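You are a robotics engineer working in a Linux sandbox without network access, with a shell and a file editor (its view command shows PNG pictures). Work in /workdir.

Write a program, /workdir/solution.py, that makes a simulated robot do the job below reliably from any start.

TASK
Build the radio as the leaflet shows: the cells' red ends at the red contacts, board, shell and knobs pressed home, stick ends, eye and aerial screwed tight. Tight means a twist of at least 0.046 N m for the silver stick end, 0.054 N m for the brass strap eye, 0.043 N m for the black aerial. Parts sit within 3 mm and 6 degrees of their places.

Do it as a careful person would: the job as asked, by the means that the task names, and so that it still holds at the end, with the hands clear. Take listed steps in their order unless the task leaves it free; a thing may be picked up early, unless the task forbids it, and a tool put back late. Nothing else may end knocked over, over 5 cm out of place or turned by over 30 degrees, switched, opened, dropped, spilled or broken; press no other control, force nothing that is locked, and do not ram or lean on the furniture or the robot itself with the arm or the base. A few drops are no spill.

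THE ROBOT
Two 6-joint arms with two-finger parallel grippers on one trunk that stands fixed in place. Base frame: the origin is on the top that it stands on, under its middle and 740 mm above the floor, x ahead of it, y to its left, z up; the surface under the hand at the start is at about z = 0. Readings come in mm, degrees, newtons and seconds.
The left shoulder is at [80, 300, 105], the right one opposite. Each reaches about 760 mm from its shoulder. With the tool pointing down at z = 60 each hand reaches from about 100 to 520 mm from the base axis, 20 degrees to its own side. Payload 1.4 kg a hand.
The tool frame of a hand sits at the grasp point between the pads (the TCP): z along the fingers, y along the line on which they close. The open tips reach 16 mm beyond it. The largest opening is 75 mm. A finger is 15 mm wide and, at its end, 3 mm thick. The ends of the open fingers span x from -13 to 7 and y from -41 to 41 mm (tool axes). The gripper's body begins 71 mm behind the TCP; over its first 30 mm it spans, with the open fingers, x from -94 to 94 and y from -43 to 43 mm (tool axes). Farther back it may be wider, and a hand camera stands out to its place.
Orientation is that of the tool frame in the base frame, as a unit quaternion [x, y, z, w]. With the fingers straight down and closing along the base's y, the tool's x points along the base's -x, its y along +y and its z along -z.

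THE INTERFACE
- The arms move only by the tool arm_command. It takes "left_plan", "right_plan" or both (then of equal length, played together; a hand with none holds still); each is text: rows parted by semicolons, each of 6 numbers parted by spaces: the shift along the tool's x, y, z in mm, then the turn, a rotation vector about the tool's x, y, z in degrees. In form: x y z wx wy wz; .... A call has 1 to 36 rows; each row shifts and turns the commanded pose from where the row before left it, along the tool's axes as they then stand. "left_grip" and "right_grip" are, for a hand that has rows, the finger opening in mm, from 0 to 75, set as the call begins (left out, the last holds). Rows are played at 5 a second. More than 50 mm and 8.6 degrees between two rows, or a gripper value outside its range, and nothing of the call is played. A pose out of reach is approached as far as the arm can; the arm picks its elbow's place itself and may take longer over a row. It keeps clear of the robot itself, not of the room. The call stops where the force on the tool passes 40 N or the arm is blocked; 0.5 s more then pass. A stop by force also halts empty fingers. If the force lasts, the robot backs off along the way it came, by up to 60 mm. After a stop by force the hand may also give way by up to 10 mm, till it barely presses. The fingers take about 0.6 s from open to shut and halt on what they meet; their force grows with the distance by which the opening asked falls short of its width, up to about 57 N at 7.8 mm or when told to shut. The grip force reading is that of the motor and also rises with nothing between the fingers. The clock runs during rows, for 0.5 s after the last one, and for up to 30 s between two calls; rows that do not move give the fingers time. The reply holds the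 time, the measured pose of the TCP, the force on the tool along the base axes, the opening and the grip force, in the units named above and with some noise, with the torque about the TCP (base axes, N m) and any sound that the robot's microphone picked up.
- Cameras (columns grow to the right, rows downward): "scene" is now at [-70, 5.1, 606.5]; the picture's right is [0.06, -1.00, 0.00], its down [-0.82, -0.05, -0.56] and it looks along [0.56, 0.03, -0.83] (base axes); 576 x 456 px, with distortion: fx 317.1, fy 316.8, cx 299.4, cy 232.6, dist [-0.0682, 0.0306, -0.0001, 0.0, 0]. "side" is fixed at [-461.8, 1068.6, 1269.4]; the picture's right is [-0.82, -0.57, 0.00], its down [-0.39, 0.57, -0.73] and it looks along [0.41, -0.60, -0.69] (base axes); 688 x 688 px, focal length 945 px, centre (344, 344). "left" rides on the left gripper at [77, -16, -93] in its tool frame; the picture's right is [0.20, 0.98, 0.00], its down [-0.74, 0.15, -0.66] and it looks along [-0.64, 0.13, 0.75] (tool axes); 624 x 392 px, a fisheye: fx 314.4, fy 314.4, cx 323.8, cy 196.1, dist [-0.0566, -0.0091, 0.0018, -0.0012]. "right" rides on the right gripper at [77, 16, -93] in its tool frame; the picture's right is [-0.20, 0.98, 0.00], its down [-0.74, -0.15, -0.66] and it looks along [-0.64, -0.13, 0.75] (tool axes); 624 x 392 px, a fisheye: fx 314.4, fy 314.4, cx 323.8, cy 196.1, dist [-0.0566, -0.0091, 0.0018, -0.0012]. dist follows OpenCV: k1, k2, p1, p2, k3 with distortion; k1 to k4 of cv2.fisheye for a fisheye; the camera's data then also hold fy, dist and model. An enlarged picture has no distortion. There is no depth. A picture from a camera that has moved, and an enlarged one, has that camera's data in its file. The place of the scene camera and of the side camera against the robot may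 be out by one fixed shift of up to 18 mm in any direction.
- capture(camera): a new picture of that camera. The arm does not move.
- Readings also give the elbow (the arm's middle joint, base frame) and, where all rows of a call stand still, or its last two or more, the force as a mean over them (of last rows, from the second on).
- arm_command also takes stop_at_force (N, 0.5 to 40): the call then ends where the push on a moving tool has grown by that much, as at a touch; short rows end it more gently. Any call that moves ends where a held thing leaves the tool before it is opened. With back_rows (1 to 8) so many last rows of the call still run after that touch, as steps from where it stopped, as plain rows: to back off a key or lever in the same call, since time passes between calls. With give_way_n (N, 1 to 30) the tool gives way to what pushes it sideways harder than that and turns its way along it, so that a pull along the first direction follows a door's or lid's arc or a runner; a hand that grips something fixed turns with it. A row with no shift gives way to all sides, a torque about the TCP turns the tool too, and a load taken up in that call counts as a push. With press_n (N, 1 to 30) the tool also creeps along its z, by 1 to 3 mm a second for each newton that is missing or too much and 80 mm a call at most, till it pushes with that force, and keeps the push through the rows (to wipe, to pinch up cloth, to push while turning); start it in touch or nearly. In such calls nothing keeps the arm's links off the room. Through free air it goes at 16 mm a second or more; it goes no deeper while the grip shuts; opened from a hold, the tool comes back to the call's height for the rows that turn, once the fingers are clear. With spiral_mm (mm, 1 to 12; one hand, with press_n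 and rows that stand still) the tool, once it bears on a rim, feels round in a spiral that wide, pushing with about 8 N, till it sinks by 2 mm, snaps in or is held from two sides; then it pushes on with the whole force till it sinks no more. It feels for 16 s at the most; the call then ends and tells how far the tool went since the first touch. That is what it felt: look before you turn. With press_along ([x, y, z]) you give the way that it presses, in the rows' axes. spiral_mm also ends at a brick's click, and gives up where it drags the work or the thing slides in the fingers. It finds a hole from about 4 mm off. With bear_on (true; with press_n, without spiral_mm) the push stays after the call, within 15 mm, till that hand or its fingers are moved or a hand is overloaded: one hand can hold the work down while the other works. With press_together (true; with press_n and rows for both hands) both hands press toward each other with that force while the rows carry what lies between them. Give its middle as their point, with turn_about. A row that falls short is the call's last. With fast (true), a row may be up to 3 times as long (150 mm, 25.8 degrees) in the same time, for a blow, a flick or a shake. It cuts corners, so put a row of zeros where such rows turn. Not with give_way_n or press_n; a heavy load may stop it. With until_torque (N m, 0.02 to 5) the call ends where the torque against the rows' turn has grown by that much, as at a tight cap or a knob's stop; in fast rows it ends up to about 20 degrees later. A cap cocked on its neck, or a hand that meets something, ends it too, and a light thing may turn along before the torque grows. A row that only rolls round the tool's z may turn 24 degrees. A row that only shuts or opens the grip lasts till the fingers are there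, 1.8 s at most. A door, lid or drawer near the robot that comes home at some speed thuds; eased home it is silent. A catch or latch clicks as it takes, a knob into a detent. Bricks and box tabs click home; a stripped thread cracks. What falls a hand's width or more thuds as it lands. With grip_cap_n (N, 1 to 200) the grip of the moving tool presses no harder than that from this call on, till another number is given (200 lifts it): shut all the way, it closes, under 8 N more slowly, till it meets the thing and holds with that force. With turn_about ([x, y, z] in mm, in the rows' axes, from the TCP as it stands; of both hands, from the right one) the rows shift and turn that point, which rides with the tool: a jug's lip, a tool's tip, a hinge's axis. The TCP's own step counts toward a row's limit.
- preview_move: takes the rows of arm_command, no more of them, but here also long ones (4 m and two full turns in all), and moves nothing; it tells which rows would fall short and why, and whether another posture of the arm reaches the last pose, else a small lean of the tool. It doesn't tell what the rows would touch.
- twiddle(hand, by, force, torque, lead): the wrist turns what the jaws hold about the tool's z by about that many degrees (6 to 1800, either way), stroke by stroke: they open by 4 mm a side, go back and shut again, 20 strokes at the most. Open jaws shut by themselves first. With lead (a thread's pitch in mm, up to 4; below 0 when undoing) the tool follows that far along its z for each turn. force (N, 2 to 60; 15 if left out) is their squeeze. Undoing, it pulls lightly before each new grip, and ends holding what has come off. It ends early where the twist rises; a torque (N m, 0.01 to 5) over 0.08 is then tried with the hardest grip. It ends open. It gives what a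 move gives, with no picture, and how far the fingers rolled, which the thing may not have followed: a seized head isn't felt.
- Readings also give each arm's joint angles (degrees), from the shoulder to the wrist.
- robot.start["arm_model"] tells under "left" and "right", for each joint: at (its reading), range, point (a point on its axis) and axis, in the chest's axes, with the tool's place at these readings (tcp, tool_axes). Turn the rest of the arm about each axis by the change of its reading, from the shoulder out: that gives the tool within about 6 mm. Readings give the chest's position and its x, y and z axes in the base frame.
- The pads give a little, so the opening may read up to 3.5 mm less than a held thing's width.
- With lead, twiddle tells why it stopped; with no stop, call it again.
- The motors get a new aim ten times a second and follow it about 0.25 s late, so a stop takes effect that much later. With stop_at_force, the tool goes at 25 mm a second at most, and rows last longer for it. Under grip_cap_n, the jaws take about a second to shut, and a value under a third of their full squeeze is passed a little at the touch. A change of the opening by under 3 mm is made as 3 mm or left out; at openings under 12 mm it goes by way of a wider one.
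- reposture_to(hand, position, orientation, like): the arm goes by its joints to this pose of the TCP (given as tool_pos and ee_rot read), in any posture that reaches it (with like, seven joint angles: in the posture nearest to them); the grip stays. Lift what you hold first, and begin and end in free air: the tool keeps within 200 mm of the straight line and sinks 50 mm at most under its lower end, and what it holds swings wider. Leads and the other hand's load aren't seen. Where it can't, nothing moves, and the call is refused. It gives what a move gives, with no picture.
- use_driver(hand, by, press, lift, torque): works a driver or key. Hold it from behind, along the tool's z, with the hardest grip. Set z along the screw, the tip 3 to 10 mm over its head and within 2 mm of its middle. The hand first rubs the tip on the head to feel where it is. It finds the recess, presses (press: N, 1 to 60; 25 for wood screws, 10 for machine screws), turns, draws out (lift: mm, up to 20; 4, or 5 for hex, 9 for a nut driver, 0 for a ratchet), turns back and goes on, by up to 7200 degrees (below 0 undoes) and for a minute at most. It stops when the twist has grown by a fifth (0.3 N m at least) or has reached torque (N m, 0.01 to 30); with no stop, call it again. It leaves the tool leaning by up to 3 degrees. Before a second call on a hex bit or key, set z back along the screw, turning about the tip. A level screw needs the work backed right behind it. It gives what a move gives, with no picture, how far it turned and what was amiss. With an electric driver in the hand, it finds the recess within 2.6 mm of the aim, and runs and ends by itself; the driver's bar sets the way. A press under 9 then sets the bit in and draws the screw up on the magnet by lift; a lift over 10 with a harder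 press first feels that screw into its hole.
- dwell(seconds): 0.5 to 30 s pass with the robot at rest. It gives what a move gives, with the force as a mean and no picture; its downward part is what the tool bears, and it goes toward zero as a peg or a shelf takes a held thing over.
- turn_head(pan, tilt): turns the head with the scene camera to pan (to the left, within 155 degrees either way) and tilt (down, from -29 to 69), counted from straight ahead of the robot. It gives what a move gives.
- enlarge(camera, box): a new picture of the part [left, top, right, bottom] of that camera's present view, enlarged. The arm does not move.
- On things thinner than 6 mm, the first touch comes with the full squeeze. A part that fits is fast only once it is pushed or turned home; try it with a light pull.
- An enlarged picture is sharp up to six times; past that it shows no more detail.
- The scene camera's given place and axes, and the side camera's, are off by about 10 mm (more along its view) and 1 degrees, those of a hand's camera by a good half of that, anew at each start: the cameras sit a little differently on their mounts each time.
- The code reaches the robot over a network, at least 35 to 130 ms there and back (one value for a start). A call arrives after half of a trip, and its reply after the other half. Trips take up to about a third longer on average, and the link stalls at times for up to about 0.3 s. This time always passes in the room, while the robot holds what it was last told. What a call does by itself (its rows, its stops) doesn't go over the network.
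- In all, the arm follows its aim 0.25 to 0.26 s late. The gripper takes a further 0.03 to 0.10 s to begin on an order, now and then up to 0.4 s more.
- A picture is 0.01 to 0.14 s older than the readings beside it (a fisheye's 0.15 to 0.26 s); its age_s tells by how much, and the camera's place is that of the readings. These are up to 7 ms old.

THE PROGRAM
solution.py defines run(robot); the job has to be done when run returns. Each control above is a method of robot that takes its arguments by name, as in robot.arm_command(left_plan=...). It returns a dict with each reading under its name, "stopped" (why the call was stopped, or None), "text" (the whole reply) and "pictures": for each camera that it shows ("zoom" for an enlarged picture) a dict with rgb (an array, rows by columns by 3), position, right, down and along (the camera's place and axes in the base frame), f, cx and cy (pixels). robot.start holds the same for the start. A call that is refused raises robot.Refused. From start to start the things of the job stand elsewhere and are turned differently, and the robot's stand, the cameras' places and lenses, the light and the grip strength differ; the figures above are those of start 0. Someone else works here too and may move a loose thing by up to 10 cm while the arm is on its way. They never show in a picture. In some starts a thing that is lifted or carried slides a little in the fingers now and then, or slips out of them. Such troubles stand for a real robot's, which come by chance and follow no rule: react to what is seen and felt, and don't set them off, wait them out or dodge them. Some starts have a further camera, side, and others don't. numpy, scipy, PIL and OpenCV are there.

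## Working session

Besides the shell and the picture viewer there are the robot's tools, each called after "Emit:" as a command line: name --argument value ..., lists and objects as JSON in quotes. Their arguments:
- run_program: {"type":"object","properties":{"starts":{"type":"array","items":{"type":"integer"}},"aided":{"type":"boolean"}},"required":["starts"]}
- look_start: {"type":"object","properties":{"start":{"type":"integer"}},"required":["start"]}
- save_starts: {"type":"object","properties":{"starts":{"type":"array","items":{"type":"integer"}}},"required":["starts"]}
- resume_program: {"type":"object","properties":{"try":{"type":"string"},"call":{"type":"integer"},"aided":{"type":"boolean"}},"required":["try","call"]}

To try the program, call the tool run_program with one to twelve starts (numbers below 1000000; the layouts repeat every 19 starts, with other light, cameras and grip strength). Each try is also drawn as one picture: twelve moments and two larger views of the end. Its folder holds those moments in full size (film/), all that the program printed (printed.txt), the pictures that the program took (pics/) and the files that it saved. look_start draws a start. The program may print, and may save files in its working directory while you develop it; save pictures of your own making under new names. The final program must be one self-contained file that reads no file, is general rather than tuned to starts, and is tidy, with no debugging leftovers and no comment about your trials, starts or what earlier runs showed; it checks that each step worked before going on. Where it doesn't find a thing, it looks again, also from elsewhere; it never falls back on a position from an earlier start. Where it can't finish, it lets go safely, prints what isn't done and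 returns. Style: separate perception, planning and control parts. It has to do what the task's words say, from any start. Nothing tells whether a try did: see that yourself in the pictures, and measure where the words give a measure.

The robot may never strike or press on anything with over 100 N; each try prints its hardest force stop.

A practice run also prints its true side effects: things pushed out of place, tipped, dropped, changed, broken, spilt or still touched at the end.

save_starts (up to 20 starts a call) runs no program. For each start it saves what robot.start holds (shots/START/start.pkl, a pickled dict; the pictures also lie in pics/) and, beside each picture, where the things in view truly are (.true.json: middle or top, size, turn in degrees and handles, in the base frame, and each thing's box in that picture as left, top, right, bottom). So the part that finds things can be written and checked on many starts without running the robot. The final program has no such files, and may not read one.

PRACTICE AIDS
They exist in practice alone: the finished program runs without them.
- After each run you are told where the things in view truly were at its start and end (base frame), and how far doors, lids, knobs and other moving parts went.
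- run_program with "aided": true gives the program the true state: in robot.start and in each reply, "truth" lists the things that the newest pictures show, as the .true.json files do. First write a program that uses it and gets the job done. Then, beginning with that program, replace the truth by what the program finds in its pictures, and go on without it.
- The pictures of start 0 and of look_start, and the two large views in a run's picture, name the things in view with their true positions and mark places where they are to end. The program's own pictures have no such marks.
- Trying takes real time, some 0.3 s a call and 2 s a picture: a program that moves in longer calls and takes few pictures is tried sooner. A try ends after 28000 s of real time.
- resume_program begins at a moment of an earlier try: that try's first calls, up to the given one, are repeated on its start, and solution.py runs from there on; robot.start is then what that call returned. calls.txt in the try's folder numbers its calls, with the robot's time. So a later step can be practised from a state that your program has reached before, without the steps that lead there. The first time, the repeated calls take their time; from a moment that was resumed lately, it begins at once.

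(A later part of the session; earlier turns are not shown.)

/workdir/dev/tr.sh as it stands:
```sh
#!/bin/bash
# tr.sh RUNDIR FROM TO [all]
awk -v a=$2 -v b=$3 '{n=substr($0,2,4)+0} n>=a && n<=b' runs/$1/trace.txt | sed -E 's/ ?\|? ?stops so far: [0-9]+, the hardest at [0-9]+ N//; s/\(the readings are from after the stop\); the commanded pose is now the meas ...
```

```bash
cd /workdir; cat src/c_parts.py
```

```text
# ======================================================================
# Shapes: the kit and the hand
#
# The radio's frame lies on the mat under the middle of the back shell,
# x to the right and y away from the robot. A part's frame lies in the
# middle of its underside, z up as it is built in.
# ======================================================================

O = (0, 0)
MAT_TOP = 8.0
MAT_CENTRE, MAT_SIZE = (0, 40), (840, 300)
THREAD_LENGTH, THREAD_TURN = 2.6, 1080.0


def jig_shape():
    """The fixed marks of the mat: lettering, the strips round the back shell, pegs, corners and cradles."""
    jig = Shape(3.0).block((4, 150), (72, 12), -1, 0)
    for side in (-1, 1):
        jig.box((side * 93.9, 0), (6, 60), 0, 4.8).box((0, side * 81.8), (70, 6), 0, 4.8)
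    for peg in [(-135, 45), (150, 140), (310, 65), (360, 65)]:
        jig.block(peg, (3.5, 3.5), 0, 7)
    for corner in itertools.product((-0.5, 0.5), repeat=2):
        jig.block(MAT_CENTRE + np.multiply(corner, np.subtract(MAT_SIZE, 6)), (6, 6), -MAT_TOP, 0)
    for cradle in itertools.product((126, 174), (-74, -56, -24, -6)):
        jig.block(cradle, (6, 4), 0, 4)
    return jig


def leaflet_shape(width):
    """The sheet with its panels, leaning back from the middle of its foot; its stand as a stair of blocks."""
    sheet, stand = Shape(3.0).rectangle([0, 148.5, 0], (420, 297)), Shape(3.0)
    for y in (8, 94, 181, 267):
        sheet.line((-202, y, 0), (202, y, 0))
    for x, low in [(-202, 8), (-121, 8), (-40, 94), (40, 8), (121, 94), (202, 8)]:
        sheet.line((x, low, 0), (x, 267, 0))
    for k in range(12):
        stand.block((0, 85 + 6.5 * k), (width, 176 - 13 * k), 0, 12 + 21.5 * (k + 1))
    return Shape(3.0).add(sheet, pose(11 * Z, rot_x(59))), stand


def mast_shape():
    mast = Shape()
    for low, high, radius in ((0, 57, 51), (57, 85, 33)):
        mast.solid(np.vstack([z * Z + radius * circle(16) for z in (low, high)]))
    return mast.solid(np.vstack([85 * Z + 22 * circle(8), (-50, 0, 400) + 22 * circle(8)]))


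def back_shape():
    back = Shape(1.5).block(O, (175, 151), 0, 4)
    back.paint('shell', [(x, y, 4) for x in (-65, -45, 45, 65) for y in (-36, -8, 16)])
    back.rectangle([0, 0, 12], (180, 156), 7.3).rectangle([0, 0, 12], (173.9, 149.9), 4.3)
    back.rectangle([0, 0, 0], (180, 156), 7.3)

    def pocket(xy, size):
        inner, wall = np.add(size, 0.87), 2.3
        for height, outline in [(4, inner), (10.8, inner), (4, inner + 2 * wall), (12, inner + 2 * wall)]:
            back.rectangle(np.r_[xy, height], outline)
        for k in range(4):
            a, b = inner / 2 if k % 2 == 0 else inner[::-1] / 2
            section = [(0, 0), (0, 10.8), (wall - 0.3, 12), (wall, 12), (wall, 0)]
            corners = np.array([(a + out, end * (b + wall), z) for out, z in section for end in (-1, 1)])
            back.solid(corners @ rot_z(90 * k).T + np.r_[xy, 0])

    for side in (-1, 1):
        back.block((side * 88.5, 0), (3, 146), 0, 12).block((0, side * 76.5), (170, 3), 0, 12)
        for y in (38, -30):
            back.block((-side * 85.5, side * y), (2.4, 16), 0, 18)
        back.block((side * 27, 73.5), (12, 2.4), 0, 18)
        pocket((side * 54, 4), (42, 42))
        pocket((side * 73, 56), (16, 20))
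        back.lathe((side * 44, 55), [(4, 6.95), (30, 6.95), (30, 4), (38.3, 4), (38.3, 3), (45.8, 3), (47, 2.27)],
                   (0, 1, 3, 6))
        back.lathe((side * 17, 25), [(9, 1.6), (14, 1.6), (15, 0.9)], (2,))
        back.box((side * 42, -60), (48, 8), 4, 5.5)
        for end in (-1, 1):
            back.box((side * 42 + end * 34.33, -60), (2.1, 9.8), 4, 17.8)
            for y in (-70.75, -49.25):
                back.box((side * 42 + end * 22, y), (5.8, 2.3), 4, 15.3)
    pocket((0, 55), (44, 26))
    pocket((0, -33), (54, 20))
    back.block((0, -73.5), (9, 2.4), 0, 18).box((0, 14), (39.9, 29.9), 4, 8.9)
    return back.lathe((0, -11), [(4, 4), (36, 4), (36, 2.5), (43.5, 2.5), (45, 1.5)], (1, 4))


def board_shape():
    board = Shape().rectangle([0, 0, 3], (42, 32), 2.2).rectangle([0, 0, 0], (42, 32), 2.2).block(O, (41.4, 31.4), 0, 3)
    board.box((0, -2.5), (23.8, 16.8), 3, 14, 'silver').rectangle([0, 11, 4], (22.3, 4.1))
    board.paint('black', [(x, 11, 4) for x in (-9, -5.5, -2, 2, 5.5, 9)])
    for side in (-1, 1):
        board.arc([side * 17, 11, 3], 1.95)
        for y in (-12, -8, -4, 0):
            board.rectangle([side * 17, y, 3], (4.2, 2.2)).paint('brass', (side * 17, y, 3))
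        board.paint('green', [(side * x, y, 3) for x, y in [(17, 5), (14, 6), (13, 14), (4, 14.5), (4, -14), (10, -14)]])
    return board.paint('green', [(x, y, 0) for x in (-12, 0, 12) for y in (-10, 0, 10)], -Z)


def cell_shape():
    cell = Shape(1.2).lathe(O, [(-32.5, 8.4), (-31.9, 9.05), (22, 9.05)], (0, 2), 'yellow')
    cell.lathe(O, [(22, 9.05), (30.9, 9.05), (31.5, 8.4)], (2,), 'red')
    return cell.lathe(O, [(31.5, 3.2), (32.5, 3.2)], (1,))


def module_shape():
    module = Shape().box(O, (43.7, 25.7), 0.15, 24.9, 'purple')
    return module.lathe(O, [(24.9, 4.25), (34.9, 4.25), (34.9, 3), (41.5, 3), (43, 2)], (0, 1, 4))


def display_shape():
    display = Shape().box(O, (53.7, 19.7), 0.15, 27.6, 'black', top=False).rectangle([0, 0, 28.3], (44.1, 15.1))
    for x, y, length, width in [(-11.9, 0, 15.1, 9.1), (9.3, 3, 20.4, 3.2), (5.8, -2.9, 13.3, 3.2)]:
        display.rectangle([x, y, 28.3], (length, width))
    display.paint('black', [(x, y, 28.3) for x in (-17, -12, -7) for y in (-2.5, 0, 2.5)])
    return display.paint('screen', [(x, y, 28.3) for x in (14.5, 17, 19.5) for y in (-5, -2.5, 0)])


def gimbal_shape(colour):
    gimbal = Shape().box(O, (41.7, 41.7), 0.15, 25, colour)
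    gimbal.lathe(O, [(25, 14), (29, 12.8), (32.3, 10.3), (35, 6.8), (36.2, 3.5)], (0,), 'black')
    return gimbal.lathe(O, [(36.2, 3.5), (37.4, 3.5), (37.4, 2.05), (45.4, 2.05), (47, 1.05)], (1, 4))


def switch_shape():
    switch = Shape().box(O, (15.7, 19.7), 0.15, 25.1, 'orange')
    return switch.lathe(O, [(25.1, 3.4), (33, 3.4), (33, 1.6), (45.6, 2.35), (48.1, 1.55)], (0, 1, 4))


def front_shape():
    front = Shape(1.5).rectangle([0, 0, 25], (180, 156), 7.4).rectangle([0, 0, 0], (180, 156), 7.4)
    front.rectangle([0, -33, 25], (45.8, 15.8)).arc([0, 55, 25], 5.8).arc([0, -11, 25], 5.1)
    front.paint('black', [(x, -33, 25) for x in (-15, -5, 5, 15)])
    for side in (-1, 1):
        front.arc([side * 54, 4, 25], 15.95).arc([side * 54, 4, 25], 20.8)
        front.arc([side * 73, 56, 25], 4.8).arc([side * 44, 55, 25], 5.3)
        front.paint('black', [side * 54, 4, 25] + 18.4 * circle(4))
        front.paint('white', [(side * x, y, 25) for x in (28, 80) for y in (-68, -45, -18, 32, 70)])
    rounded = [(i * 82.6, j * 70.6, z) + 7.4 * out for i in (-1, 1) for j in (-1, 1) for z in (0, 25) for out in circle(16)]
    return front.solid(rounded)


def eye_shape():
    eye = Shape(0.8).lathe(O, [(0, 8), (9.9, 8), (11.1, 6.75)], (0, 1, 2), 'brass').arc([0, 0, 0], 2.8)
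    return eye.add(Shape(0.8).hoop(np.zeros(3), 6.5, 1.45, 'brass'), pose((0, 0, 17), rot_x(90)))


def knob_shape():
    knob = Shape(0.8).lathe(O, [(0, 8.5), (14.8, 8.55), (16, 7.3)], (0, 1, 2), 'black').arc([0, 0, 0], 3.3)
    return knob.paint('black', 4 * circle(4) + 16 * Z).paint('black', 6 * circle(4), -Z)


def stick_end_shape():
    end = Shape(0.7).lathe(O, [(0, 6.03), (18.7, 6.05), (20, 4.8)], (0, 1, 2), 'silver')
    return end.arc([0, 0, 0], 2.3).paint('silver', 2.5 * circle(6) + 20 * Z).paint('silver', 4.2 * circle(6), -Z)


def aerial_shape():
    aerial = Shape(1.2).lathe(O, [(0, 7), (11.2, 7)], (0, 1), 'brass')
    return aerial.lathe(O, [(11.2, 6.2), (38.5, 6), (75.7, 4.2), (79, 2.8)], (3,), 'black')


@functools.lru_cache(maxsize=64)
def finger_shape(opening):
    """Both fingers in the tool's frame, as far as the hand's camera sees them."""
    fingers = Shape(1.5)
    for side in (-1, 1):
        def at(x, y, z):
            return x - 0.6, side * (y + opening / 2 + 0.08), z - 1.3
        front = [at(6.5, 0, 16), at(6.75, 0, 0), at(7.3, 2.3, -40)]
        outer = [at(6.5, 2.77, 16), at(6.9, 7.4, -11.3), at(7.3, 18.9, -40)]
        back = [at(-5.4, 0, 16), at(-27.4, 0.6, -10), at(-44.4, 1.7, -30)]
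        for chain in (front, outer, back, [outer[0], front[0], back[0]]):
            for a, b in zip(chain, chain[1:]):
                fingers.line(a, b)
        fingers.solid(front[:2] + outer[:2] + back[:2] + [at(-5.4, 1, 16)])
        fingers.solid(front[1:] + outer[1:] + back[1:] + [at(7.5, 30, -62), at(7.5, 3, -62), at(-80, 3, -62)])
    return fingers


@dataclass(frozen=True)
class Hold:
    """Two opposite faces of a part by which the fingers can take it."""
    centre: tuple   # the point between them, in the part's frame
    closing: tuple  # the direction across them; None for any direction across a round part
    width: float
    depth: float    # how far past the centre the fingertips go, coming from above


@dataclass(eq=False)
class Kind:
    name: str
    shape: Shape
    body: tuple     # the block by which it can be pinched at need: length, width, and the heights of its ends
    symmetry: int   # it looks the same this many times in a turn about its z; 0 if it is round
    rests: list     # the directions of its own frame that can point up when it lies on the table
    holds: list
    seats: list     # its poses in the radio's frame
    fastening: str  # 'set', 'press' or 'screw'
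    entry: float    # height above its seat at which it first can touch its guides
    torque: float = 0.0
    spare: float = 0.0   # it is let go this far above its seat, where the fingers have no room to go on
    skirt: float = 0.0   # it comes down so far around other things before it reaches its guides
    crown: tuple = None  # where the fingertips can press it home

    def __post_init__(self):
        self.corners = self.shape.corners()
        self.middle = (self.corners.min(axis=0) + self.corners.max(axis=0)) / 2
        self.radius = norm(self.corners - self.middle).max()
        self.spins = 0 if self.holds[0].closing is None else self.symmetry  # its symmetry to the fingers
        self.depth_error = 0.6 + 22 / self.radius  # of the distance that its size in a picture tells
        self.stop = THREAD_LENGTH if self.fastening == 'screw' else self.spare  # it slides down to this height
        self.pushes = (7, 11, 16) if self.spins and self.fastening == 'set' else (6, 7, 9)  # N, to get it into its guides


def seats(*places, R=None):
    return [pose(place, R) for place in places]


def box_holds(size, height, depth):
    return [Hold((0, 0, height), tuple(axis), width, depth) for axis, width in zip((X, Y), size)]


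JIG, BACK, MAST = jig_shape(), back_shape(), mast_shape()
MAST_RIM = Shape(2.0).arc(45 * Z, 50, -120, 120)  # of the round foot of the scene camera's mast
ARM_FOOT = Shape().block(O, (72, 202), 0, 8).lathe(O, [(0, 45), (150, 45)])
MAT = Shape(3.0).rectangle(np.r_[MAT_CENTRE, 0], MAT_SIZE).block(MAT_CENTRE, MAT_SIZE, -MAT_TOP, 0).add(JIG)
PERCH = Shape().block(O, (190, 166), 0, 16)  # the back shell, as it bears a front shell that has not gone home
WALLS = Shape().block((710, 0), (200, 2000), 0, 2000)
LEAFLET, LEAFLET_STAND = leaflet_shape(430)
LEAFLET_PLACE = pose((0, 222, -MAT_TOP))  # it stands no nearer than this
BOARD = Kind('main board', board_shape(), (42, 32, 0, 3), 1, [Z, -Z], [Hold((0, -2.5, 9), tuple(X), 24, 4.5)],
             seats((0, 14, 9)), 'press', 6, crown=(0, -2.5, 14))
CELL = Kind('cell', cell_shape(), (18, 18, -32.5, 32.5), 0, [X, Z, -Z], [Hold((0, 0, 0), None, 18, 4)],
            seats((-41.8, -60, 14.5), (42.2, -60, 14.5), R=rot_y(90)), 'set', 13, spare=3.5)
MODULE = Kind('radio module', module_shape(), (44, 26, 0, 25), 2, [Z, X, Y], box_holds((44, 26), 17, 5),
              seats((0, 55, 4)), 'set', 8)
DISPLAY = Kind('display', display_shape(), (54, 20, 0, 28), 1, [Z, Y, -Y, -Z, X, -X], box_holds((54, 20), 18, 5),
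               seats((0, -33, 4)), 'set', 8)
RED_GIMBAL = Kind('red gimbal', gimbal_shape('red'), (42, 42, 0, 25), 4, [Z, X], box_holds((42, 42), 17, 5),
                  seats((-54, 4, 4)), 'set', 8)
BLUE_GIMBAL = Kind('blue gimbal', gimbal_shape('blue'), (42, 42, 0, 25), 4, [Z, X], box_holds((42, 42), 17, 5),
                   seats((54, 4, 4)), 'set', 8)
SWITCH = Kind('switch', switch_shape(), (16, 20, 0, 25), 2, [Z, X, Y], box_holds((16, 20), 17, 5),
              seats((-73, 56, 4), (73, 56, 4)), 'set', 8)
FRONT = Kind('front shell', front_shape(), (180, 156, 0, 25), 1, [Z], [Hold((0, -59.25, 21), tuple(Y), 37.5, 3)],
             seats((0, 0, 12)), 'press', 6.5, spare=3, skirt=12, crown=(0, 15, 25))
EYE = Kind('strap eye', eye_shape(), (16, 16, 0, 11), 2, [Z, Y, X, X + Y, X - Y], [Hold((0, 0, 6), None, 16, 3.5)],
           seats((0, -11, 37)), 'screw', 8, 0.054)
KNOB = Kind('knob', knob_shape(), (17, 17, 0, 16), 0, [Z, X, -Z], [Hold((0, 0, 8), None, 17, 4)],
            seats((-44, 55, 38.3), (44, 55, 38.3)), 'press', 8.7, crown=(0, 0, 16))
STICK_END = Kind('stick end', stick_end_shape(), (12, 12, 0, 20), 0, [Z, X, -Z], [Hold((0, 0, 12), None, 12, 6)],
                 seats((-54, 4, 43.3), (54, 4, 43.3)), 'screw', 7.7, 0.046)
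AERIAL = Kind('aerial', aerial_shape(), (14, 14, 0, 11), 0, [Z, X], [Hold((0, 0, 7), None, 14, 4)],
              seats((0, 55, 38.9)), 'screw', 8.1, 0.043)
SEARCH_ORDER = [FRONT, RED_GIMBAL, BLUE_GIMBAL, MODULE, CELL, SWITCH, DISPLAY, AERIAL, KNOB, EYE, BOARD, STICK_END]
LEAFLET_ORDER = [BOARD, CELL, MODULE, DISPLAY, RED_GIMBAL, BLUE_GIMBAL, SWITCH, FRONT, EYE, KNOB, STICK_END, AERIAL]
```

```bash
cd /workdir; W=170 dev/tr.sh 028_start143 362 1250 | grep -v "held \|radio seen\|arm_com\|enter$" | head -150
```

```text
[ 400 595.8] faint []
[ 400 595.8] found [('switch', [190.0, -304.0, 9.0]), ('front shell', [359.0, 455.0, 21.0]), ('strap eye', [398.0, 306.0, 16.0]), ('knob', [298.0, 274.0, 16.0]), ('knob',
[ 400 595.8] verify
[ 400 595.8] hunt
[ 406 628.5] faint []
[ 406 628.5] found [('switch', [190.0, -304.0, 9.0]), ('front shell', [359.0, 455.0, 21.0]), ('strap eye', [398.0, 306.0, 16.0]), ('knob', [298.0, 274.0, 16.0]), ('knob',
[ 406 628.5] verify
[ 420 635.4] faint ['switch']
[ 420 635.4] found [('switch', [356.0, 198.0, 46.0]), ('switch', [190.0, -304.0, 9.0]), ('front shell', [359.0, 455.0, 21.0]), ('strap eye', [398.0, 306.0, 16.0]), ('knob
[ 421 635.4] verify
[ 424 652.5] . r dwell 2 {'seconds': 1} [ 344.14 -259.78 430.78] F [-0.9, -0.5, -0.6] w 47.0 0.1 
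[ 436 664.9] faint ['switch']
[ 436 664.9] found [('switch', [364.0, 221.0, 25.0]), ('switch', [190.0, -304.0, 9.0]), ('front shell', [359.0, 455.0, 21.0]), ('strap eye', [398.0, 306.0, 16.0]), ('knob
[ 437 664.9] verify
[ 440 684.1] saw switch 0.47 [374.6 216.2 22.6] up [1. 0.03 0.02] vs truth [ 11.1 12.7 -12.4]
[ 440 684.1] STEP switch 0
[ 440 684.1] leg left slant 90m last False cost 55.0 take [363. 214. 43.] put [153. 12. 28.] q [ 8. 11. 113. 55. 89. 94.]
[ 440 684.1] leg None
[ 440 684.1] line_up switch 0
[ 440 684.1] leg left slant 90m last False cost 55.0 take [363. 214. 43.] put [153. 12. 28.] q [ 8. 11. 113. 55. 89. 94.]
[ 442 706.9] saw switch 0.41 [375.3 215.1 17.5] up [ 1. 0. -0.] vs truth [ 11.8 11.6 -17.5]
[ 442 706.9] leg left slant 90m last False cost 49.5 take [364. 209. 38.] put [151. 13. 28.] q [ 9. 12. 111. 56. 91. 96.]
[ 444 716.1] saw switch 0.33 [373.7 214.3 17.7] up [ 0.99 0.01 -0.14] vs truth [ 10.2 10.8 -17.3]
[ 444 716.1] leg left slant 90m last False cost 54.9 take [372. 214. 38.] put [129. 44. 28.] q [12. 32. 87. 69. 87. 15.]
[ 446 727.0] saw switch 0.48 [373.3 217. 24.9] up [ 0.09 1. -0.01] vs truth [ 9.7 13.5 -10.1]
[ 446 727.0] leg left slant 90m last False cost 50.7 take [358. 215. 43.] put [130. 55. 28.] q [16. 23. 97. 62. 95. 13.]
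[ 449 739.7] . r dwell 2 {'seconds': 1} [ 342.02 -258.35 426.79] F [0.2, -0.5, 0.1] w 75.1 0.0 
[ 450 739.7] SETBACK line_up the switch is not where it was
[ 450 739.7] FAILED switch the switch is not where it was
[ 450 739.7] recover 0
[ 451 742.6] survey
[ 489 748.1] faint []
[ 489 748.1] found [('switch', [190.0, -304.0, 9.0]), ('front shell', [359.0, 455.0, 21.0]), ('strap eye', [398.0, 306.0, 16.0]), ('knob', [298.0, 274.0, 16.0]), ('knob',
[ 489 748.1] verify
[ 489 748.1] hunt
[ 502 776.4] faint ['switch']
[ 502 776.4] found [('switch', [351.0, 216.0, 31.0]), ('switch', [190.0, -304.0, 9.0]), ('front shell', [359.0, 455.0, 21.0]), ('strap eye', [398.0, 306.0, 16.0]), ('knob
[ 503 776.4] verify
[ 506 793.0] . r dwell 2 {'seconds': 1} [ 341.95 -258.25 426.98] F [-0.1, 0.3, 0.5] w 75.1 0.0 
[ 515 796.8] faint []
[ 515 796.8] found [('switch', [190.0, -304.0, 9.0]), ('front shell', [359.0, 455.0, 21.0]), ('strap eye', [398.0, 306.0, 16.0]), ('knob', [298.0, 274.0, 16.0]), ('knob',
[ 515 796.8] verify
[ 529 805.4] faint []
[ 529 805.4] found [('switch', [190.0, -304.0, 9.0]), ('front shell', [359.0, 455.0, 21.0]), ('strap eye', [398.0, 306.0, 16.0]), ('knob', [298.0, 274.0, 16.0]), ('knob',
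[ 529 805.4] verify
[ 540 827.3] faint []
[ 540 827.3] found [('switch', [190.0, -304.0, 9.0]), ('front shell', [359.0, 455.0, 21.0]), ('strap eye', [398.0, 306.0, 16.0]), ('knob', [298.0, 274.0, 16.0]), ('knob',
[ 540 827.3] verify
[ 547 845.5] faint ['switch']
[ 547 845.5] found [('switch', [363.0, 203.0, 36.0]), ('switch', [190.0, -304.0, 9.0]), ('front shell', [359.0, 455.0, 21.0]), ('strap eye', [398.0, 306.0, 16.0]), ('knob
[ 548 845.5] verify
[ 550 851.5] saw switch 0.5 [360. 216.3 44.8] up [0.08 0.01 1. ] vs truth [-3.5 12.9 9.8]
[ 550 851.5] STEP switch 0
[ 550 851.5] leg left slant 0 last True cost 4.8 take [360. 216. 49.] put [364. 212. 40.] q [ 10. 11. 109. 60. 95. 97.]
[ 550 851.5] leg None
[ 550 851.5] line_up switch 0
[ 550 851.5] leg left slant 0 last True cost 4.8 take [360. 216. 49.] put [364. 212. 40.] q [ 10. 11. 109. 60. 95. 97.]
[ 552 861.0] saw switch 0.32 [352.4 217.1 19.6] up [-0. 1. 0.01] vs truth [-11.1 13.5 -15.4]
[ 552 861.0] leg left slant 90m last False cost 46.3 take [364. 212. 40.] put [142. -89. 30.] q [ 9. 13. 110. 57. 91. 95.]
[ 554 868.7] saw switch 0.15 [353.8 208.3 28.8] up [ 1. -0. 0.01] vs truth [-9.7 4.8 -6.2]
[ 554 868.7] leg left slant 90m last False cost 43.3 take [366. 208. 49.] put [144. -70. 28.] q [ 9. 13. 109. 59. 90. 96.]
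[ 556 876.4] saw switch 0.1 [354.6 204.7 36.4] up [ 1. -0. 0.03] vs truth [-8.9 1.2 1.4]
[ 556 876.4] leg left slant 90m last False cost 39.5 take [367. 205. 56.] put [144. -70. 28.] q [ 10. 13. 106. 62. 90. 97.]
[ 558 884.3] saw switch 0.11 [353.9 204.9 36.3] up [0.99 0.1 0.05] vs truth [-9.6 1.4 1.3]
[ 558 884.3] leg left slant 90m last False cost 44.7 take [366. 203. 56.] put [144. -70. 28.] q [ 13. 15. 103. 66. 96. 100.]
[ 558 884.3] take switch
[ 563 898.0] SETBACK take the fingers did not close on the switch
[ 563 898.0] FAILED switch the fingers did not close on the switch
[ 563 898.0] recover 0
[ 564 899.8] survey
[ 603 906.1] faint ['switch']
[ 603 906.1] found [('switch', [377.0, 204.0, 21.0]), ('switch', [190.0, -304.0, 9.0]), ('front shell', [359.0, 455.0, 21.0]), ('strap eye', [398.0, 306.0, 16.0]), ('knob
[ 604 906.1] verify
[ 607 935.7] . r dwell 2 {'seconds': 1} [ 342.36 -258.05 431.12] F [-0.4, 0.4, 0.6] w 75.1 0.1 
[ 608 935.7] hunt
[ 619 938.4] faint ['switch']
[ 619 938.4] found [('switch', [360.0, 201.0, 29.0]), ('switch', [190.0, -304.0, 9.0]), ('front shell', [359.0, 455.0, 21.0]), ('strap eye', [398.0, 306.0, 16.0]), ('knob
[ 620 938.4] verify
[ 623 950.9] . r dwell 2 {'seconds': 1} [ 342.36 -257.95 431.21] F [-0.7, -0.8, 0.8] w 75.1 0.1 
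[ 630 954.8] faint []
[ 630 954.8] found [('switch', [190.0, -304.0, 9.0]), ('front shell', [359.0, 455.0, 21.0]), ('strap eye', [398.0, 306.0, 16.0]), ('knob', [298.0, 274.0, 16.0]), ('knob',
[ 630 954.8] verify
[ 643 962.6] faint []
[ 643 962.6] found [('switch', [190.0, -304.0, 9.0]), ('front shell', [359.0, 455.0, 21.0]), ('strap eye', [398.0, 306.0, 16.0]), ('knob', [298.0, 274.0, 16.0]), ('knob',
[ 643 962.6] verify
[ 653 985.1] faint []
[ 653 985.1] found [('switch', [190.0, -304.0, 9.0]), ('front shell', [359.0, 455.0, 21.0]), ('strap eye', [398.0, 306.0, 16.0]), ('knob', [298.0, 274.0, 16.0]), ('knob',
[ 653 985.1] verify
[ 660 1002.0] faint []
[ 660 1002.0] found [('switch', [190.0, -304.0, 9.0]), ('front shell', [359.0, 455.0, 21.0]), ('strap eye', [398.0, 306.0, 16.0]), ('knob', [298.0, 274.0, 16.0]), ('knob'
[ 660 1002.0] verify
[ 662 1009.3] faint []
[ 662 1009.3] found [('switch', [190.0, -304.0, 9.0]), ('front shell', [359.0, 455.0, 21.0]), ('strap eye', [398.0, 306.0, 16.0]), ('knob', [298.0, 274.0, 16.0]), ('knob'
[ 662 1009.3] verify
[ 664 1011.6] faint []
[ 664 1011.6] found [('switch', [190.0, -304.0, 9.0]), ('front shell', [359.0, 455.0, 21.0]), ('strap eye', [398.0, 306.0, 16.0]), ('knob', [298.0, 274.0, 16.0]), ('knob'
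[ 664 1011.6] verify
[ 669 1022.7] faint []
[ 669 1022.7] found [('switch', [190.0, -304.0, 9.0]), ('front shell', [359.0, 455.0, 21.0]), ('strap eye', [398.0, 306.0, 16.0]), ('knob', [298.0, 274.0, 16.0]), ('knob'
[ 669 1022.7] verify
[ 673 1026.1] faint []
[ 673 1026.1] found [('switch', [190.0, -304.0, 9.0]), ('front shell', [359.0, 455.0, 21.0]), ('strap eye', [398.0, 306.0, 16.0]), ('knob', [298.0, 274.0, 16.0]), ('knob'
[ 673 1026.1] verify
[ 678 1039.3] faint []
[ 678 1039.3] found [('switch', [190.0, -304.0, 9.0]), ('front shell', [359.0, 455.0, 21.0]), ('strap eye', [398.0, 306.0, 16.0]), ('knob', [298.0, 274.0, 16.0]), ('knob'
[ 678 1039.3] verify
[ 683 1051.4] faint []
[ 683 1051.4] found [('switch', [190.0, -304.0, 9.0]), ('front shell', [359.0, 455.0, 21.0]), ('strap eye', [398.0, 306.0, 16.0]), ('knob', [298.0, 274.0, 16.0]), ('knob'
[ 683 1051.4] verify
[ 713 1060.3] faint []
[ 713 1060.3] found [('switch', [190.0, -304.0, 9.0]), ('front shell', [359.0, 455.0, 21.0]), ('strap eye', [398.0, 306.0, 16.0]), ('knob', [298.0, 274.0, 16.0]), ('knob'
[ 713 1060.3] STEP switch 0
[ 713 1060.3] line_up switch 0
[ 713 1060.3] leg right slant 90 last False cost 47.9 take [ 193. -297. 19.] put [ 305. -105. 27.] q [ 19. -24. 148. 53. 93. -47.]
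[ 715 1091.0] saw switch 0.45 [ 191.3 -305.8 7.9] up [ 0.99 -0.07 -0.11] vs truth [-0. -1.6 -0.1]
[ 715 1091.0] leg right slant 90 last False cost 41.0 take [ 193. -300. 22.] put [ 305. -105. 29.] q [ 13. -31. 150. 53. 88. -53.]
[ 717 1097.9] saw switch 0.67 [ 190.6 -304.5 8.1] up [1. 0.01 0.01] vs truth [-0.7 -0.4 0.1]
[ 717 1097.9] leg right slant 90 last False cost 36.2 take [ 194. -298. 19.] put [ 305. -105. 27.] q [ 17. -21. 146. 54. 90. -51.]
[ 719 1104.2] saw switch 0.65 [ 190.5 -305.2 7.9] up [1. 0. 0.] vs truth [-0.8 -1.1 -0.1]
[ 719 1104.2] take switch
[ 725 1111.8] set_down 0
[ 731 1120.6] line_up switch 0
[ 731 1120.6] leg right slant 45 last False cost 25.9 take [ 296. -113. 27.] put [160. -84. 32.] q [ 39. -17. 151. -1. 89. -1.]
[ 733 1128.6] saw switch 0.81 [ 296.8 -109.6 16.3] up [ 1. -0.01 0. ] vs truth [-1.9 -0.2 0.3]
[ 733 1128.6] leg right slant 52 last False cost 22.9 take [ 296. -110. 27.] put [ 219. -100. 37.] q [ 39. -12. 143. 9. 90. -1.]
[ 735 1134.3] saw switch 0.79 [ 297.8 -110.7 16.4] up [ 1. -0.01 0.01] vs truth [-0.9 -1.3 0.4]
[ 735 1134.3] leg right slant 52 last False cost 20.9 take [ 297. -111. 27.] put [ 219. -100. 37.] q [ 39. -12. 143. 9. 90. -1.]
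[ 735 1134.3] take switch
[ 741 1146.5] set_down 0
[ 747 1159.7] line_up switch 0
[ 747 1159.7] leg left slant 0 last True cost 4.4 take [233. -99. 36.] put [364. 212. 40.] q [61. 45. 62. 72. 90. 58.]
[ 751 1176.3] saw switch 0.72 [230.7 -98.5 32.3] up [-0. 0. 1.] vs truth [1.9 0.7 0.3]
[ 751 1176.3] leg left slant 0 last True cost 1.2 take [231. -99. 36.] put [364. 212. 40.] q [62. 44. 63. 71. 90. 58.]
[ 753 1177.8] saw switch 0.61 [230.2 -99.6 32.5] up [-0.01 0. 1. ] vs truth [ 1.4 -0.4 0.5]
[ 753 1177.8] leg left slant 0 last True cost -0.8 take [ 230. -100. 36.] put [364. 212. 40.] q [62. 44. 63. 71. 90. 58.]
[ 753 1177.8] take switch
[ 759 1185.5] insert 0
[ 759 1185.5] carry_over 0
[ 760 1190.2] aim 0
[ 761 1190.2] MISS switch [ 0.54 0.15 32.96] [ 0.15 0.01 -0.32]
[ 764 1193.1] MISS switch [ 0.23 -1.93 34.09] [-0.43 0.23 0.21]
[ 767 1196.2] MISS switch [-1.72 -1.03 33.05] [-0.37 0.37 0.27]
[ 770 1199.3] MISS switch [ 0.33 -1.68 35.18] [-0.04 -0.07 0.05]
[ 773 1202.4] MISS switch [-1.28 -0.14 33.7 ] [0.13 0.3 0.22]
[ 776 1205.6] MISS switch [-0.54 -0.22 33.81] [-0.09 -0.12 0.32]
[ 779 1208.7] MISS switch [-0.3 1.11 33.21] [ 0.12 0.1 -0.09]
[ 782 1211.7] MISS switch [ 1.37 -0.06 33.39] [-0.13 -0.22 -0.15]
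[ 785 1214.8] MISS switch [ 0.47 -0.01 34.07] [-0.16 -0.28 -0.16]
[ 788 1218.0] MISS switch [ 0.01 -0.61 34.28] [-0.2 0.2 -0.15]
[ 791 1221.0] MISS switch [-0.9 1.65 33.43] [0.31 0.09 0.21]
```

```bash
cd /workdir; W=170 dev/tr.sh 028_start143 300 336 all | cut -c1-170 | head -70; ls runs/028_start143/look | awk -F_ '$1>=318 && $1<=362' | tr '\n' ' '; grep -n "vs truth" dev/*.py | cut -c1-220 | head
```

```text
[ 300 497.6] held blue gimbal 0.75 moved [-0.12 -0.02 -0.1 ] [ 0.75 -0.25 -0.05] vs truth [-0.2 0.2 1.1]
[ 300 497.6] radio seen off by [ 0.26 -0.42 0.86] [0.11 0.44 0.08] 
[ 300 497.6] MISS blue gimbal [ 1.03 -5.23 28.14] [-1.55 0.74 -0.34]
[ 301 500.0] . r arm_com 6 {'stop_at_force': 15} [310.28 87.19 55.61] F [2.6, 1.9, 0.1] w 41.0 41.2 
[ 302 500.0] held blue gimbal 0.75 moved [ 0. -0.01 0.05] [ 0.09 -0.11 -0.02] vs truth [-0.4 0.9 1.2]
[ 302 500.0] radio seen off by [-0.63 0.47 0.42] [0.1 0.42 0.13] 
[ 302 500.0] MISS blue gimbal [ 0.88 1.68 14.89] [-0.01 -0.06 0.16]
[ 303 501.5] . r arm_com 2 [309.91 85.65 51.05] F [3.3, 3.1, -0.7] w 41.0 41.2 
[ 304 501.5] held blue gimbal 0.74 moved [-0. 0.01 -0.03] [-0.05 0.05 0.02] vs truth [-0.1 0.6 1.7]
[ 304 501.5] radio seen off by [-0.32 0.42 0.91] [0.12 0.47 0.12] 
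[ 304 501.5] MISS blue gimbal [0.03 0.23 9.87] [-0.18 -0.08 0.12]
[ 305 503.1] . r arm_com 2 [309.91 85.65 51.05] F [1.9, 3.3, -0.9] w 41.0 41.1 
[ 306 504.1] . r arm_com 2 [310.9 87.46 52.57] F [-2.3, -2.2, -1.3] w 41.0 41.4 
[ 307 504.1] held blue gimbal 0.75 moved [-0.01 0.01 -0.04] [-0.03 -0.04 0.03] vs truth [-0.2 0.2 0.5]
[ 307 504.1] radio seen off by [-0.46 0.23 0.25] [0.07 0.41 0.16] 
[ 307 504.1] MISS blue gimbal [ 1.22 2.39 12.09] [ 0.25 -0.26 0.17]
[ 308 505.7] . r arm_com 2 [310.12 86.64 50.52] F [-1.3, -1.0, -1.2] w 41.0 41.4 
[ 309 506.7] . r arm_com 2 [309.82 87.25 52.4 ] F [1.6, 1.1, 0.5] w 41.0 41.2 
[ 310 507.6] . r arm_com 2 [310.01 86.45 51.64] F [0.2, 0.9, 0.9] w 41.0 41.6 
[ 311 507.6] held blue gimbal 0.73 moved [-0. 0.01 -0. ] [0.01 0.04 0.05] vs truth [-0.4 -0.1 0.5]
[ 311 507.6] radio seen off by [-0.68 -0.04 0.19] [0.1 0.42 0.15] 
[ 311 507.6] MISS blue gimbal [ 0.05 1.8 11.22] [-0.01 -0.04 0.32]
[ 311 507.6] enter
[ 312 510.6] . r arm_com 12 {'stop_at_force': 7} [309.65 86.02 48.26] F [-1.8, -3.9, -1.1] w 41.0 41.9 stopped in row 9 (right hand): the force on the tool changed by as 
[ 313 512.9] . r arm_com 9 {'stop_at_force': 11} [309.8 84.23 40.07] F [0.9, 0.6, 7.0] w 41.0 41.4 
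[ 314 512.9] held blue gimbal 0.64 moved [-0.03 0.02 -0.23] [-0.29 0.16 -0.08] vs truth [-0.5 1.1 0.2]
[ 314 512.9] radio seen off by [-1. 0.22 -0.58] [-0.05 0.31 0.19] 
[ 314 512.9] MISS blue gimbal [ 0.38 -0.77 0.65] [ 0.14 -0.55 -0.08]
[ 314 512.9] fasten 0
[ 315 514.4] . r arm_com 1 {'right_grip': 47.0} [309.21 83.51 37.9 ] F [-0.1, -0.5, 0.8] w 47.0 0.1 
[ 316 516.2] . r arm_com 6 [309.36 72.8 77.97] F [0.2, 0.4, -2.0] w 47.0 0.0 
[ 316 516.2] check blue gimbal
[ 317 516.2] radio seen off by [-0.6 0.44 0.81] [0.05 0.42 0.17] 
[ 317 516.2] seated blue gimbal [-0.64 -0.47 0.62 0.7 ] 0.77 seat vs truth [ 1. 0. -0.4]
[ 317 516.2] STEP switch 0
[ 317 516.2] leg left slant 15 last True cost 18.0 take [ 288. -154. 37.] put [364. 216. 41.] q [63. 56. 40. 67. 92. 4.]
[ 317 516.2] leg right slant 90 last False cost 48.0 take [ 193. -297. 19.] put [131. 47. 19.] q [ 19. -24. 148. 53. 93. -47.]
[ 317 516.2] line_up switch 0
[ 317 516.2] leg left slant 15 last True cost 18.0 take [ 288. -154. 37.] put [364. 216. 41.] q [63. 56. 40. 67. 92. 4.]
[ 318 528.5] . r arm_com 32 [ 344.23 -259.87 430.36] F [-0.9, 0.0, 0.0] w 47.0 0.1 
[ 319 534.8] . l arm_com 28 {'left_grip': 44.0} [ 280.62 -144.85 81.87] F [-2.6, 4.1, -1.4] w 44.0 0.1 
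[ 320 534.8] saw switch 0.59 [ 293. -156.5 32.5] up [-0.01 0. 1. ] vs truth [ 3.4 -0.2 0.5]
[ 320 534.8] leg left slant 15 last True cost 14.4 take [ 291. -154. 37.] put [364. 216. 41.] q [63. 56. 41. 66. 91. 2.]
[ 320 534.8] take switch
[ 321 536.9] . l arm_com 4 {'left_grip': 30.0} [ 285.47 -147.08 64.36] F [-3.0, 4.8, -0.8] w 30.0 0.1 
[ 322 539.1] . l arm_com 8 {'stop_at_force': 15} [ 291.66 -153.11 41.07] F [-0.1, 0.2, 0.8] w 30.0 0.1 
[ 323 540.1] . l arm_com 2 [ 292.67 -153.16 38.76] F [0.0, -0.3, 0.8] w 30.0 0.0 
[ 324 541.1] . l arm_com 2 [ 292.12 -152.18 34.69] F [0.7, -4.4, 1.0] w 30.0 0.1 
[ 325 542.3] . l arm_com 1 {'grip_cap_n': 45.0, 'left_grip': 0.0} [ 292.22 -153.17 34.86] F [1.5, -2.6, 0.2] w 19.2 41.3 
[ 326 542.3] held switch 0.59 moved [-3.3 0.47 0.89] [0.35 0.54 0.23] vs truth [ 3.4 -3.4 -0.9]
[ 327 543.6] . l arm_com 1 {'left_grip': 30.0} [ 292.32 -153.38 35.26] F [-0.6, 1.7, -1.2] w 30.2 0.1 
[ 328 544.6] . l arm_com 2 [ 295.2 -155.39 35.7 ] F [-0.7, 0.4, -1.3] w 30.2 0.0 
[ 329 545.5] . l arm_com 2 [ 296.34 -156.97 40.63] F [-2.2, 4.4, -0.6] w 30.2 0.0 
[ 330 546.7] . l arm_com 1 {'grip_cap_n': 45.0, 'left_grip': 0.0} [ 295.43 -156.46 40.65] F [-2.0, 3.9, -0.6] w 19.2 40.8 
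[ 331 546.7] held switch 0.57 moved [-3.14 0.84 0.92] [-0.59 0.08 0.12] vs truth [ 3.7 -4.9 -3. ]
[ 332 548.4] . l arm_com 4 [ 295.15 -156.86 62.83] F [-2.2, 4.7, -0.9] w 19.2 40.7 
[ 332 548.4] insert 0
[ 332 548.4] carry_over 0
[ 333 553.3] . l arm_com 20 [362.41 220.89 75.06] F [0.1, 0.0, 1.2] w 19.2 40.8 
[ 333 553.3] aim 0
[ 334 553.3] held switch 0.75 moved [ 0.06 -0.02 0.27] [-0. -0.32 -0.33] vs truth [ 1.4 -7.5 -4.5]
[ 334 553.3] radio seen off by [ 0.18 -0.82 0.83] [ 0.32 -0.03 0.07] 
[ 334 553.3] MISS switch [-0.63 3.52 29.52] [ 0.98 0.1 -0.27]
[ 335 555.6] . l arm_com 6 {'stop_at_force': 15} [363.39 217.53 55.78] F [2.7, -0.3, 0.1] w 19.2 40.5 
[ 336 555.6] held switch 0.72 moved [-0.03 -0.01 -0.01] [-0.06 -0.34 -0.46] vs truth [ 1.2 -7. -4. ]
[ 336 555.6] radio seen off by [-0.13 -1.05 0.94] [ 0.17 -0.1 -0.07] 
[ 336 555.6] MISS switch [ 0.49 0.01 10.23] [ 0.41 0.24 -0.62]
0320_090.jpg 0326_091.jpg 0331_092.jpg 0334_093.jpg 0336_094.jpg 0338_095.jpg 0341_096.jpg 0345_097.jpg 0349_098.jpg 0353_099.jpg 0356_100.jpg 0359_101.jpg 0361_102.jpg dev/hooks.py:28:            note('saw',K.name,round(s,2),apply(part.T,K.middle).round(1),'up',part.T[2,:3],'vs truth',off_truth(K,part.T)); shot(pic,[(K.shape,part.T)],f'look {s:.2f}',pic.hiders)
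dev/hooks.py:32:    tool,hiders=pic.tool,pic.hiders; note('held',K.name,round(r.score,2),'moved',tool[:3,:3].T@(apply(r.T,K.middle)-apply(T,K.middle)),step_between(T,r.T)[3:],'vs truth',off_truth(K,r.T)); shot(pic,[(K.sh
dev/hooks.py:42:    note('seated',part.kind.name,r[0],round(r[1],2),'seat vs truth',off_truth(part.kind,part.T)); pic=STATE['pic']; T=STATE['radio']@inverse(b.bench.radio)@part.T
```

```bash
cd /workdir; cat src/e_fit.py; grep -n "^def \|^class " src/f_find.py; sed -n '/^def fit_held/,/^def /p' src/f_find.py
```

```text
# ======================================================================
# Perception: fitting a shape to the edges in pictures
# ======================================================================

EDGE_CONTRAST = 0.035  # change of log colour per pixel at which an edge counts half


@dataclass
class Fit:
    T: np.ndarray            # the shape's pose
    support: float           # share of the visible edge points that lie on an edge of the picture
    length: float            # mm of edge that were in view
    information: np.ndarray  # inverse covariance of a step along the shape's own axes


def hidden(points, eye, hiders):
    """For each point: does one of the hiders, given as (shape, pose, skin), stand in front of it?"""
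    behind = np.zeros(len(points), bool)
    for shape, T, skin in hiders:
        back = inverse(T)
        behind |= shape.hides(apply(back, points), apply(back, eye), skin)
    return behind


class Outline:
    """The edge points of a shape that one picture can show."""

    def __init__(self, picture, shape, T, hiders=(), limit=900):
        eye = apply(inverse(T), picture.eye)
        points, tangents = shape.edges_from(eye)
        world = apply(T, points)
        keep = np.flatnonzero(picture.contains(picture.project(world), 4) & (picture.scale(world) > 0)
                              & (norm(np.cross(tangents, unit(points - eye))) > 0.25))
        stride = len(keep) // (2 * limit) + 1
        keep = keep[::stride]
        keep = keep[~shape.hides(points[keep], eye)]
        keep = keep[~hidden(world[keep], picture.eye, hiders)]
        self.picture, self.chosen, self.points, self.tangents = picture, keep, points[keep], tangents[keep]
        self.spacing = shape.spacing * stride
        self.pixels = picture.project(world[keep])
        self.scale = picture.scale(world[keep])
        along = unit(picture.project(apply(T, self.points + 0.1 * self.tangents)) - self.pixels)
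        self.normals = np.c_[-along[:, 1], along[:, 0]]
        self.found = self.strength = None

    def search(self, reach, count=4):
        """Notes the strongest edges within reach (mm) across each point, as offsets in pixels."""
        scale = np.median(self.scale)
        pitch = max(1.0, reach * scale / 16)
        half = int(np.ceil(reach * scale / pitch)) + 4
        offsets = pitch * np.arange(-half, half + 1)
        along = self.normals @ [[0, -1], [1, 0]]
        sideways = np.linspace(-1, 1, 5) * max(1.5, 0.5 * scale * min(self.spacing, 2.0))
        grid = (self.pixels[:, None, None] + offsets[:, None] * self.normals[:, None, None]
                + sideways[:, None, None] * along[:, None, None])
        profile = self.picture.sample(self.picture.tones, grid).mean(axis=1)
        slope = norm(profile[:, 3:-1] - profile[:, 1:-3] + 0.5 * (profile[:, 4:] - profile[:, :-4])) / 4
        left, middle, right = slope[:, :-2], slope[:, 1:-1], slope[:, 2:]
        peaks = np.where((middle >= left) & (middle > right), middle, 0)
        best = np.argsort(-peaks, axis=1)[:, :count]
        left, middle, right, peaks = (np.take_along_axis(a, best, 1) for a in (left, middle, right, peaks))
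        between = np.clip(0.5 * (left - right) / np.minimum(left - 2 * middle + right, -1e-9), -0.5, 0.5)
        self.found = offsets[best + 3] + pitch * between
        self.strength = peaks ** 2 / (peaks ** 2 + EDGE_CONTRAST ** 2)
        return self

    def misses(self, T):
        """How far (mm) each noted edge lies from its point at pose T, and how a step of T moves the point."""
        to_camera = inverse(self.picture.T) @ T
        local = apply(to_camera, self.points)
        pixels = self.picture.centre + self.picture.f * local[:, :2] / local[:, 2:]
        moved = ((pixels - self.pixels) * self.normals).sum(axis=1)
        pull = np.c_[self.normals, -(self.normals * local[:, :2]).sum(axis=1) / local[:, 2]] @ to_camera[:3, :3]
        return (self.found - moved[:, None]) / self.scale[:, None], np.c_[pull, np.radians(np.cross(self.points, pull))]

    def blur(self, spread):
        """The spread (mm) to allow, which is never finer than the pixels."""
        return np.hypot(spread, 0.8 / self.scale)

    def votes(self, misses, spread):
        return self.strength * np.exp(-0.5 * (misses / self.blur(spread)[:, None]) ** 2)


def belief(T, shift, tilt, spin=None, axes=np.eye(3)):
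    """Information matrix for steps of T, from tolerances along and about the given world axes."""
    shift, turns = np.broadcast_to(shift, 3), np.broadcast_to(tilt, 3).astype(float)
    if spin is not None:
        turns[2] = spin
    local = np.kron(np.eye(2), axes.T @ T[:3, :3])
    return local.T @ np.diag(1.0 / np.r_[shift, turns] ** 2) @ local


def fit_shape(pictures, shape, T, prior, hiders=None, reaches=(4.0, 2.0, 1.0), expected=None):
    """Moves the shape from pose T until its edges lie on those of the pictures.

    The prior (an information matrix) holds it near the expected pose, or else near T.
    hiders gives for each picture the (shape, pose, skin) of what may stand in front.
    """
    expected = T if expected is None else expected
    hiders = hiders or [()] * len(pictures)
    information, outlines = np.zeros((6, 6)), []
    for reach in reaches:
        outlines = [Outline(p, shape, T, h) for p, h in zip(pictures, hiders)]
        outlines = [o.search(reach) for o in outlines if len(o.points) > 5]
        for spread in reach * np.array([0.5, 0.35, 0.25, 0.17, 0.12, 0.12]):
            information, gradient = np.zeros((6, 6)), -prior @ step_between(expected, T)
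            for outline in outlines:
                misses, slopes = outline.misses(T)
                votes = outline.votes(misses, spread)
                votes /= votes.sum(axis=1, keepdims=True) + 0.25
                votes *= (outline.spacing / 5.0 / outline.blur(max(spread / 2, 0.12)) ** 2)[:, None]
                information += (slopes.T * votes.sum(axis=1)) @ slopes
                gradient += slopes.T @ (votes * misses).sum(axis=1)
            T = stepped(T, np.linalg.solve(information + prior, gradient))
    length = sum(o.spacing * len(o.points) for o in outlines)
    agreeing = sum(o.spacing * o.votes(o.misses(T)[0], 0.25).max(axis=1).sum() for o in outlines)
    return Fit(T, agreeing / max(length, 1.0), length, information)
20:def hue_likeness(tones, colour):
28:def mat_brightness(tones):
35:def likeness(tones, level, colour):
42:def structure(tones):
48:def silhouettes(picture, things, margin):
58:def colour_patches(picture, kind, known, robot):
76:def visible_spots(picture, shape, T, hiders=()):
91:def colour_agreement(picture, shape, T, hiders=()):
97:class Matcher:
144:def narrowing(reach):
149:def resting_turns(kind, uphill, step=8.0):
159:def standing(kind, R, spot):
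164:def underside(shape, T):
171:def same_look(kind, A, B, shift=4.0, angle=20.0):
178:def nearest_twin(symmetry, T, like):
188:class Sighting:
193:def end_for_end(kind, T):
197:def shows_other_end(picture, kind, T, hiders):
208:def judge(picture, kind, fit, hiders=()):
215:def along_sight(picture, T, point, expected, tolerances, depth_error=np.inf):
222:def fit_resting(picture, kind, T, ground, hiders=()):
246:def locate(picture, kind, near, reach, ground, hiders, others, tries=6):
271:def share_in_view(picture, shape, T, hiders):
275:def best_of(sightings):
279:def find_radio(picture, guess, reach, yaws, tilt):
292:def find_leaflet(picture, guess):
299:def find_mast(picture):
305:def find_fingers(pictures, openings):
315:def fit_held(picture, kind, T, tolerances):
339:def come_to_rest(kind, T, ground):
def fit_held(picture, kind, T, tolerances):
    """Fits a part between the fingers, where it is expected or else where it has slid or swung to.

    The tolerances tell how far the point at which it is held may have moved along the base's axes.
    """
    axes, hiders = picture.tool[:3, :3], [picture.hiders]
    held_at = apply(inverse(T) @ picture.tool, 12 * Z)

    def fitted(start, slide, swing, reaches):
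        fit = fit_shape([picture], kind.shape, start, belief(T, (slide, 0.5, slide), (0.5, swing, 0.5), axes=axes),
                        hiders, reaches, T)
        return fit_shape([picture], kind.shape, fit.T, belief(T, slide + 2, (0.5, swing, 0.5), axes=axes),
                         hiders, (1, 0.8), T)

    firm = fitted(T, 0.8, 0.6, (3, 1.5))
    hinge = picture.tool @ pose(12 * Z)
    starts = [shifted(T, -drop * Z) for drop in (0, 5)]
    starts += [hinge @ pose(R=rot_y(swing)) @ inverse(hinge) @ T for swing in (-12, 12)]
    loose = max((fitted(start, 4, 10, (5, 2.5, 1.5)) for start in starts), key=lambda fit: fit.support)
    sighting = judge(picture, kind, loose if loose.support > firm.support + 0.06 else firm, picture.hiders)
    sighting.T = along_sight(picture, sighting.T, held_at, hinge[:3, 3], tolerances)
    return sighting


def come_to_rest(kind, T, ground):
```

```bash
cd /workdir; export PYTHONPATH=$PYTHONPATH:/workdir/dev OMP_NUM_THREADS=1; sed -n '/^def along_sight/,/^def locate/p' src/f_find.py; grep -n "def off_truth" -A8 dev/hooks.py | cut -c1-250; python dev/lk.py 028_start143 3 420 320 326 331 334 353 356
```

```text
def along_sight(picture, T, point, expected, tolerances, depth_error=np.inf):
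    """Slides a fitted part along the line of sight to one of its points, toward where that point is expected."""
    seen, weights = apply(T, point), np.power(tolerances, -2.0)
    ray = unit(seen - picture.eye)
    return shifted(T, ray * (weights * ray @ (expected - seen)) / (weights @ ray ** 2 + depth_error ** -2))


def fit_resting(picture, kind, T, ground, hiders=()):
    """Fits a part that rests on the ground, a height map: level if it can be, else leaning."""
    shape, reaches = kind.shape, narrowing(0.14 * kind.radius)

    def settled(T):
        points = underside(shape, T)
        return shifted(T, -Z * (points[:, 2] - ground.floor(points)).min())

    fit = fit_shape([picture], shape, T, belief(T, (10, 10, 1), 0.7, 15), [hiders], reaches)
    fit = leaning = fit_shape([picture], shape, fit.T, belief(T, (10, 10, 3), 0.7, 15), [hiders], reaches[-1:], T)
    for tolerance, reach in ((5, reaches), (2, reaches[-2:])):
        expected = settled(leaning.T)
        leaning = fit_shape([picture], shape, leaning.T, belief(expected, (10, 10, tolerance), 10, 15),
                            [hiders], reach, expected)
    uneven = np.ptp(ground.floor(underside(shape, leaning.T)[:, None] + 4 * circle(4))) > 1
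    if leaning.support > fit.support + (0.03 if uneven or kind is EYE else 0.08):
        fit = leaning
    sighting = judge(picture, kind, fit, hiders)
    expected, points = apply(settled(fit.T), kind.middle), underside(shape, settled(fit.T))
    perch = (ground.height(points, 0) - points[:, 2]).max() if ground.floor(expected) > MAT_TOP + 2 else 0
    sighting.T = along_sight(picture, fit.T, kind.middle, expected + perch / 2 * Z, (99, 99, 0.5 + perch / 2), kind.depth_error)
    return sighting


def locate(picture, kind, near, reach, ground, hiders, others, tries=6):
6
```

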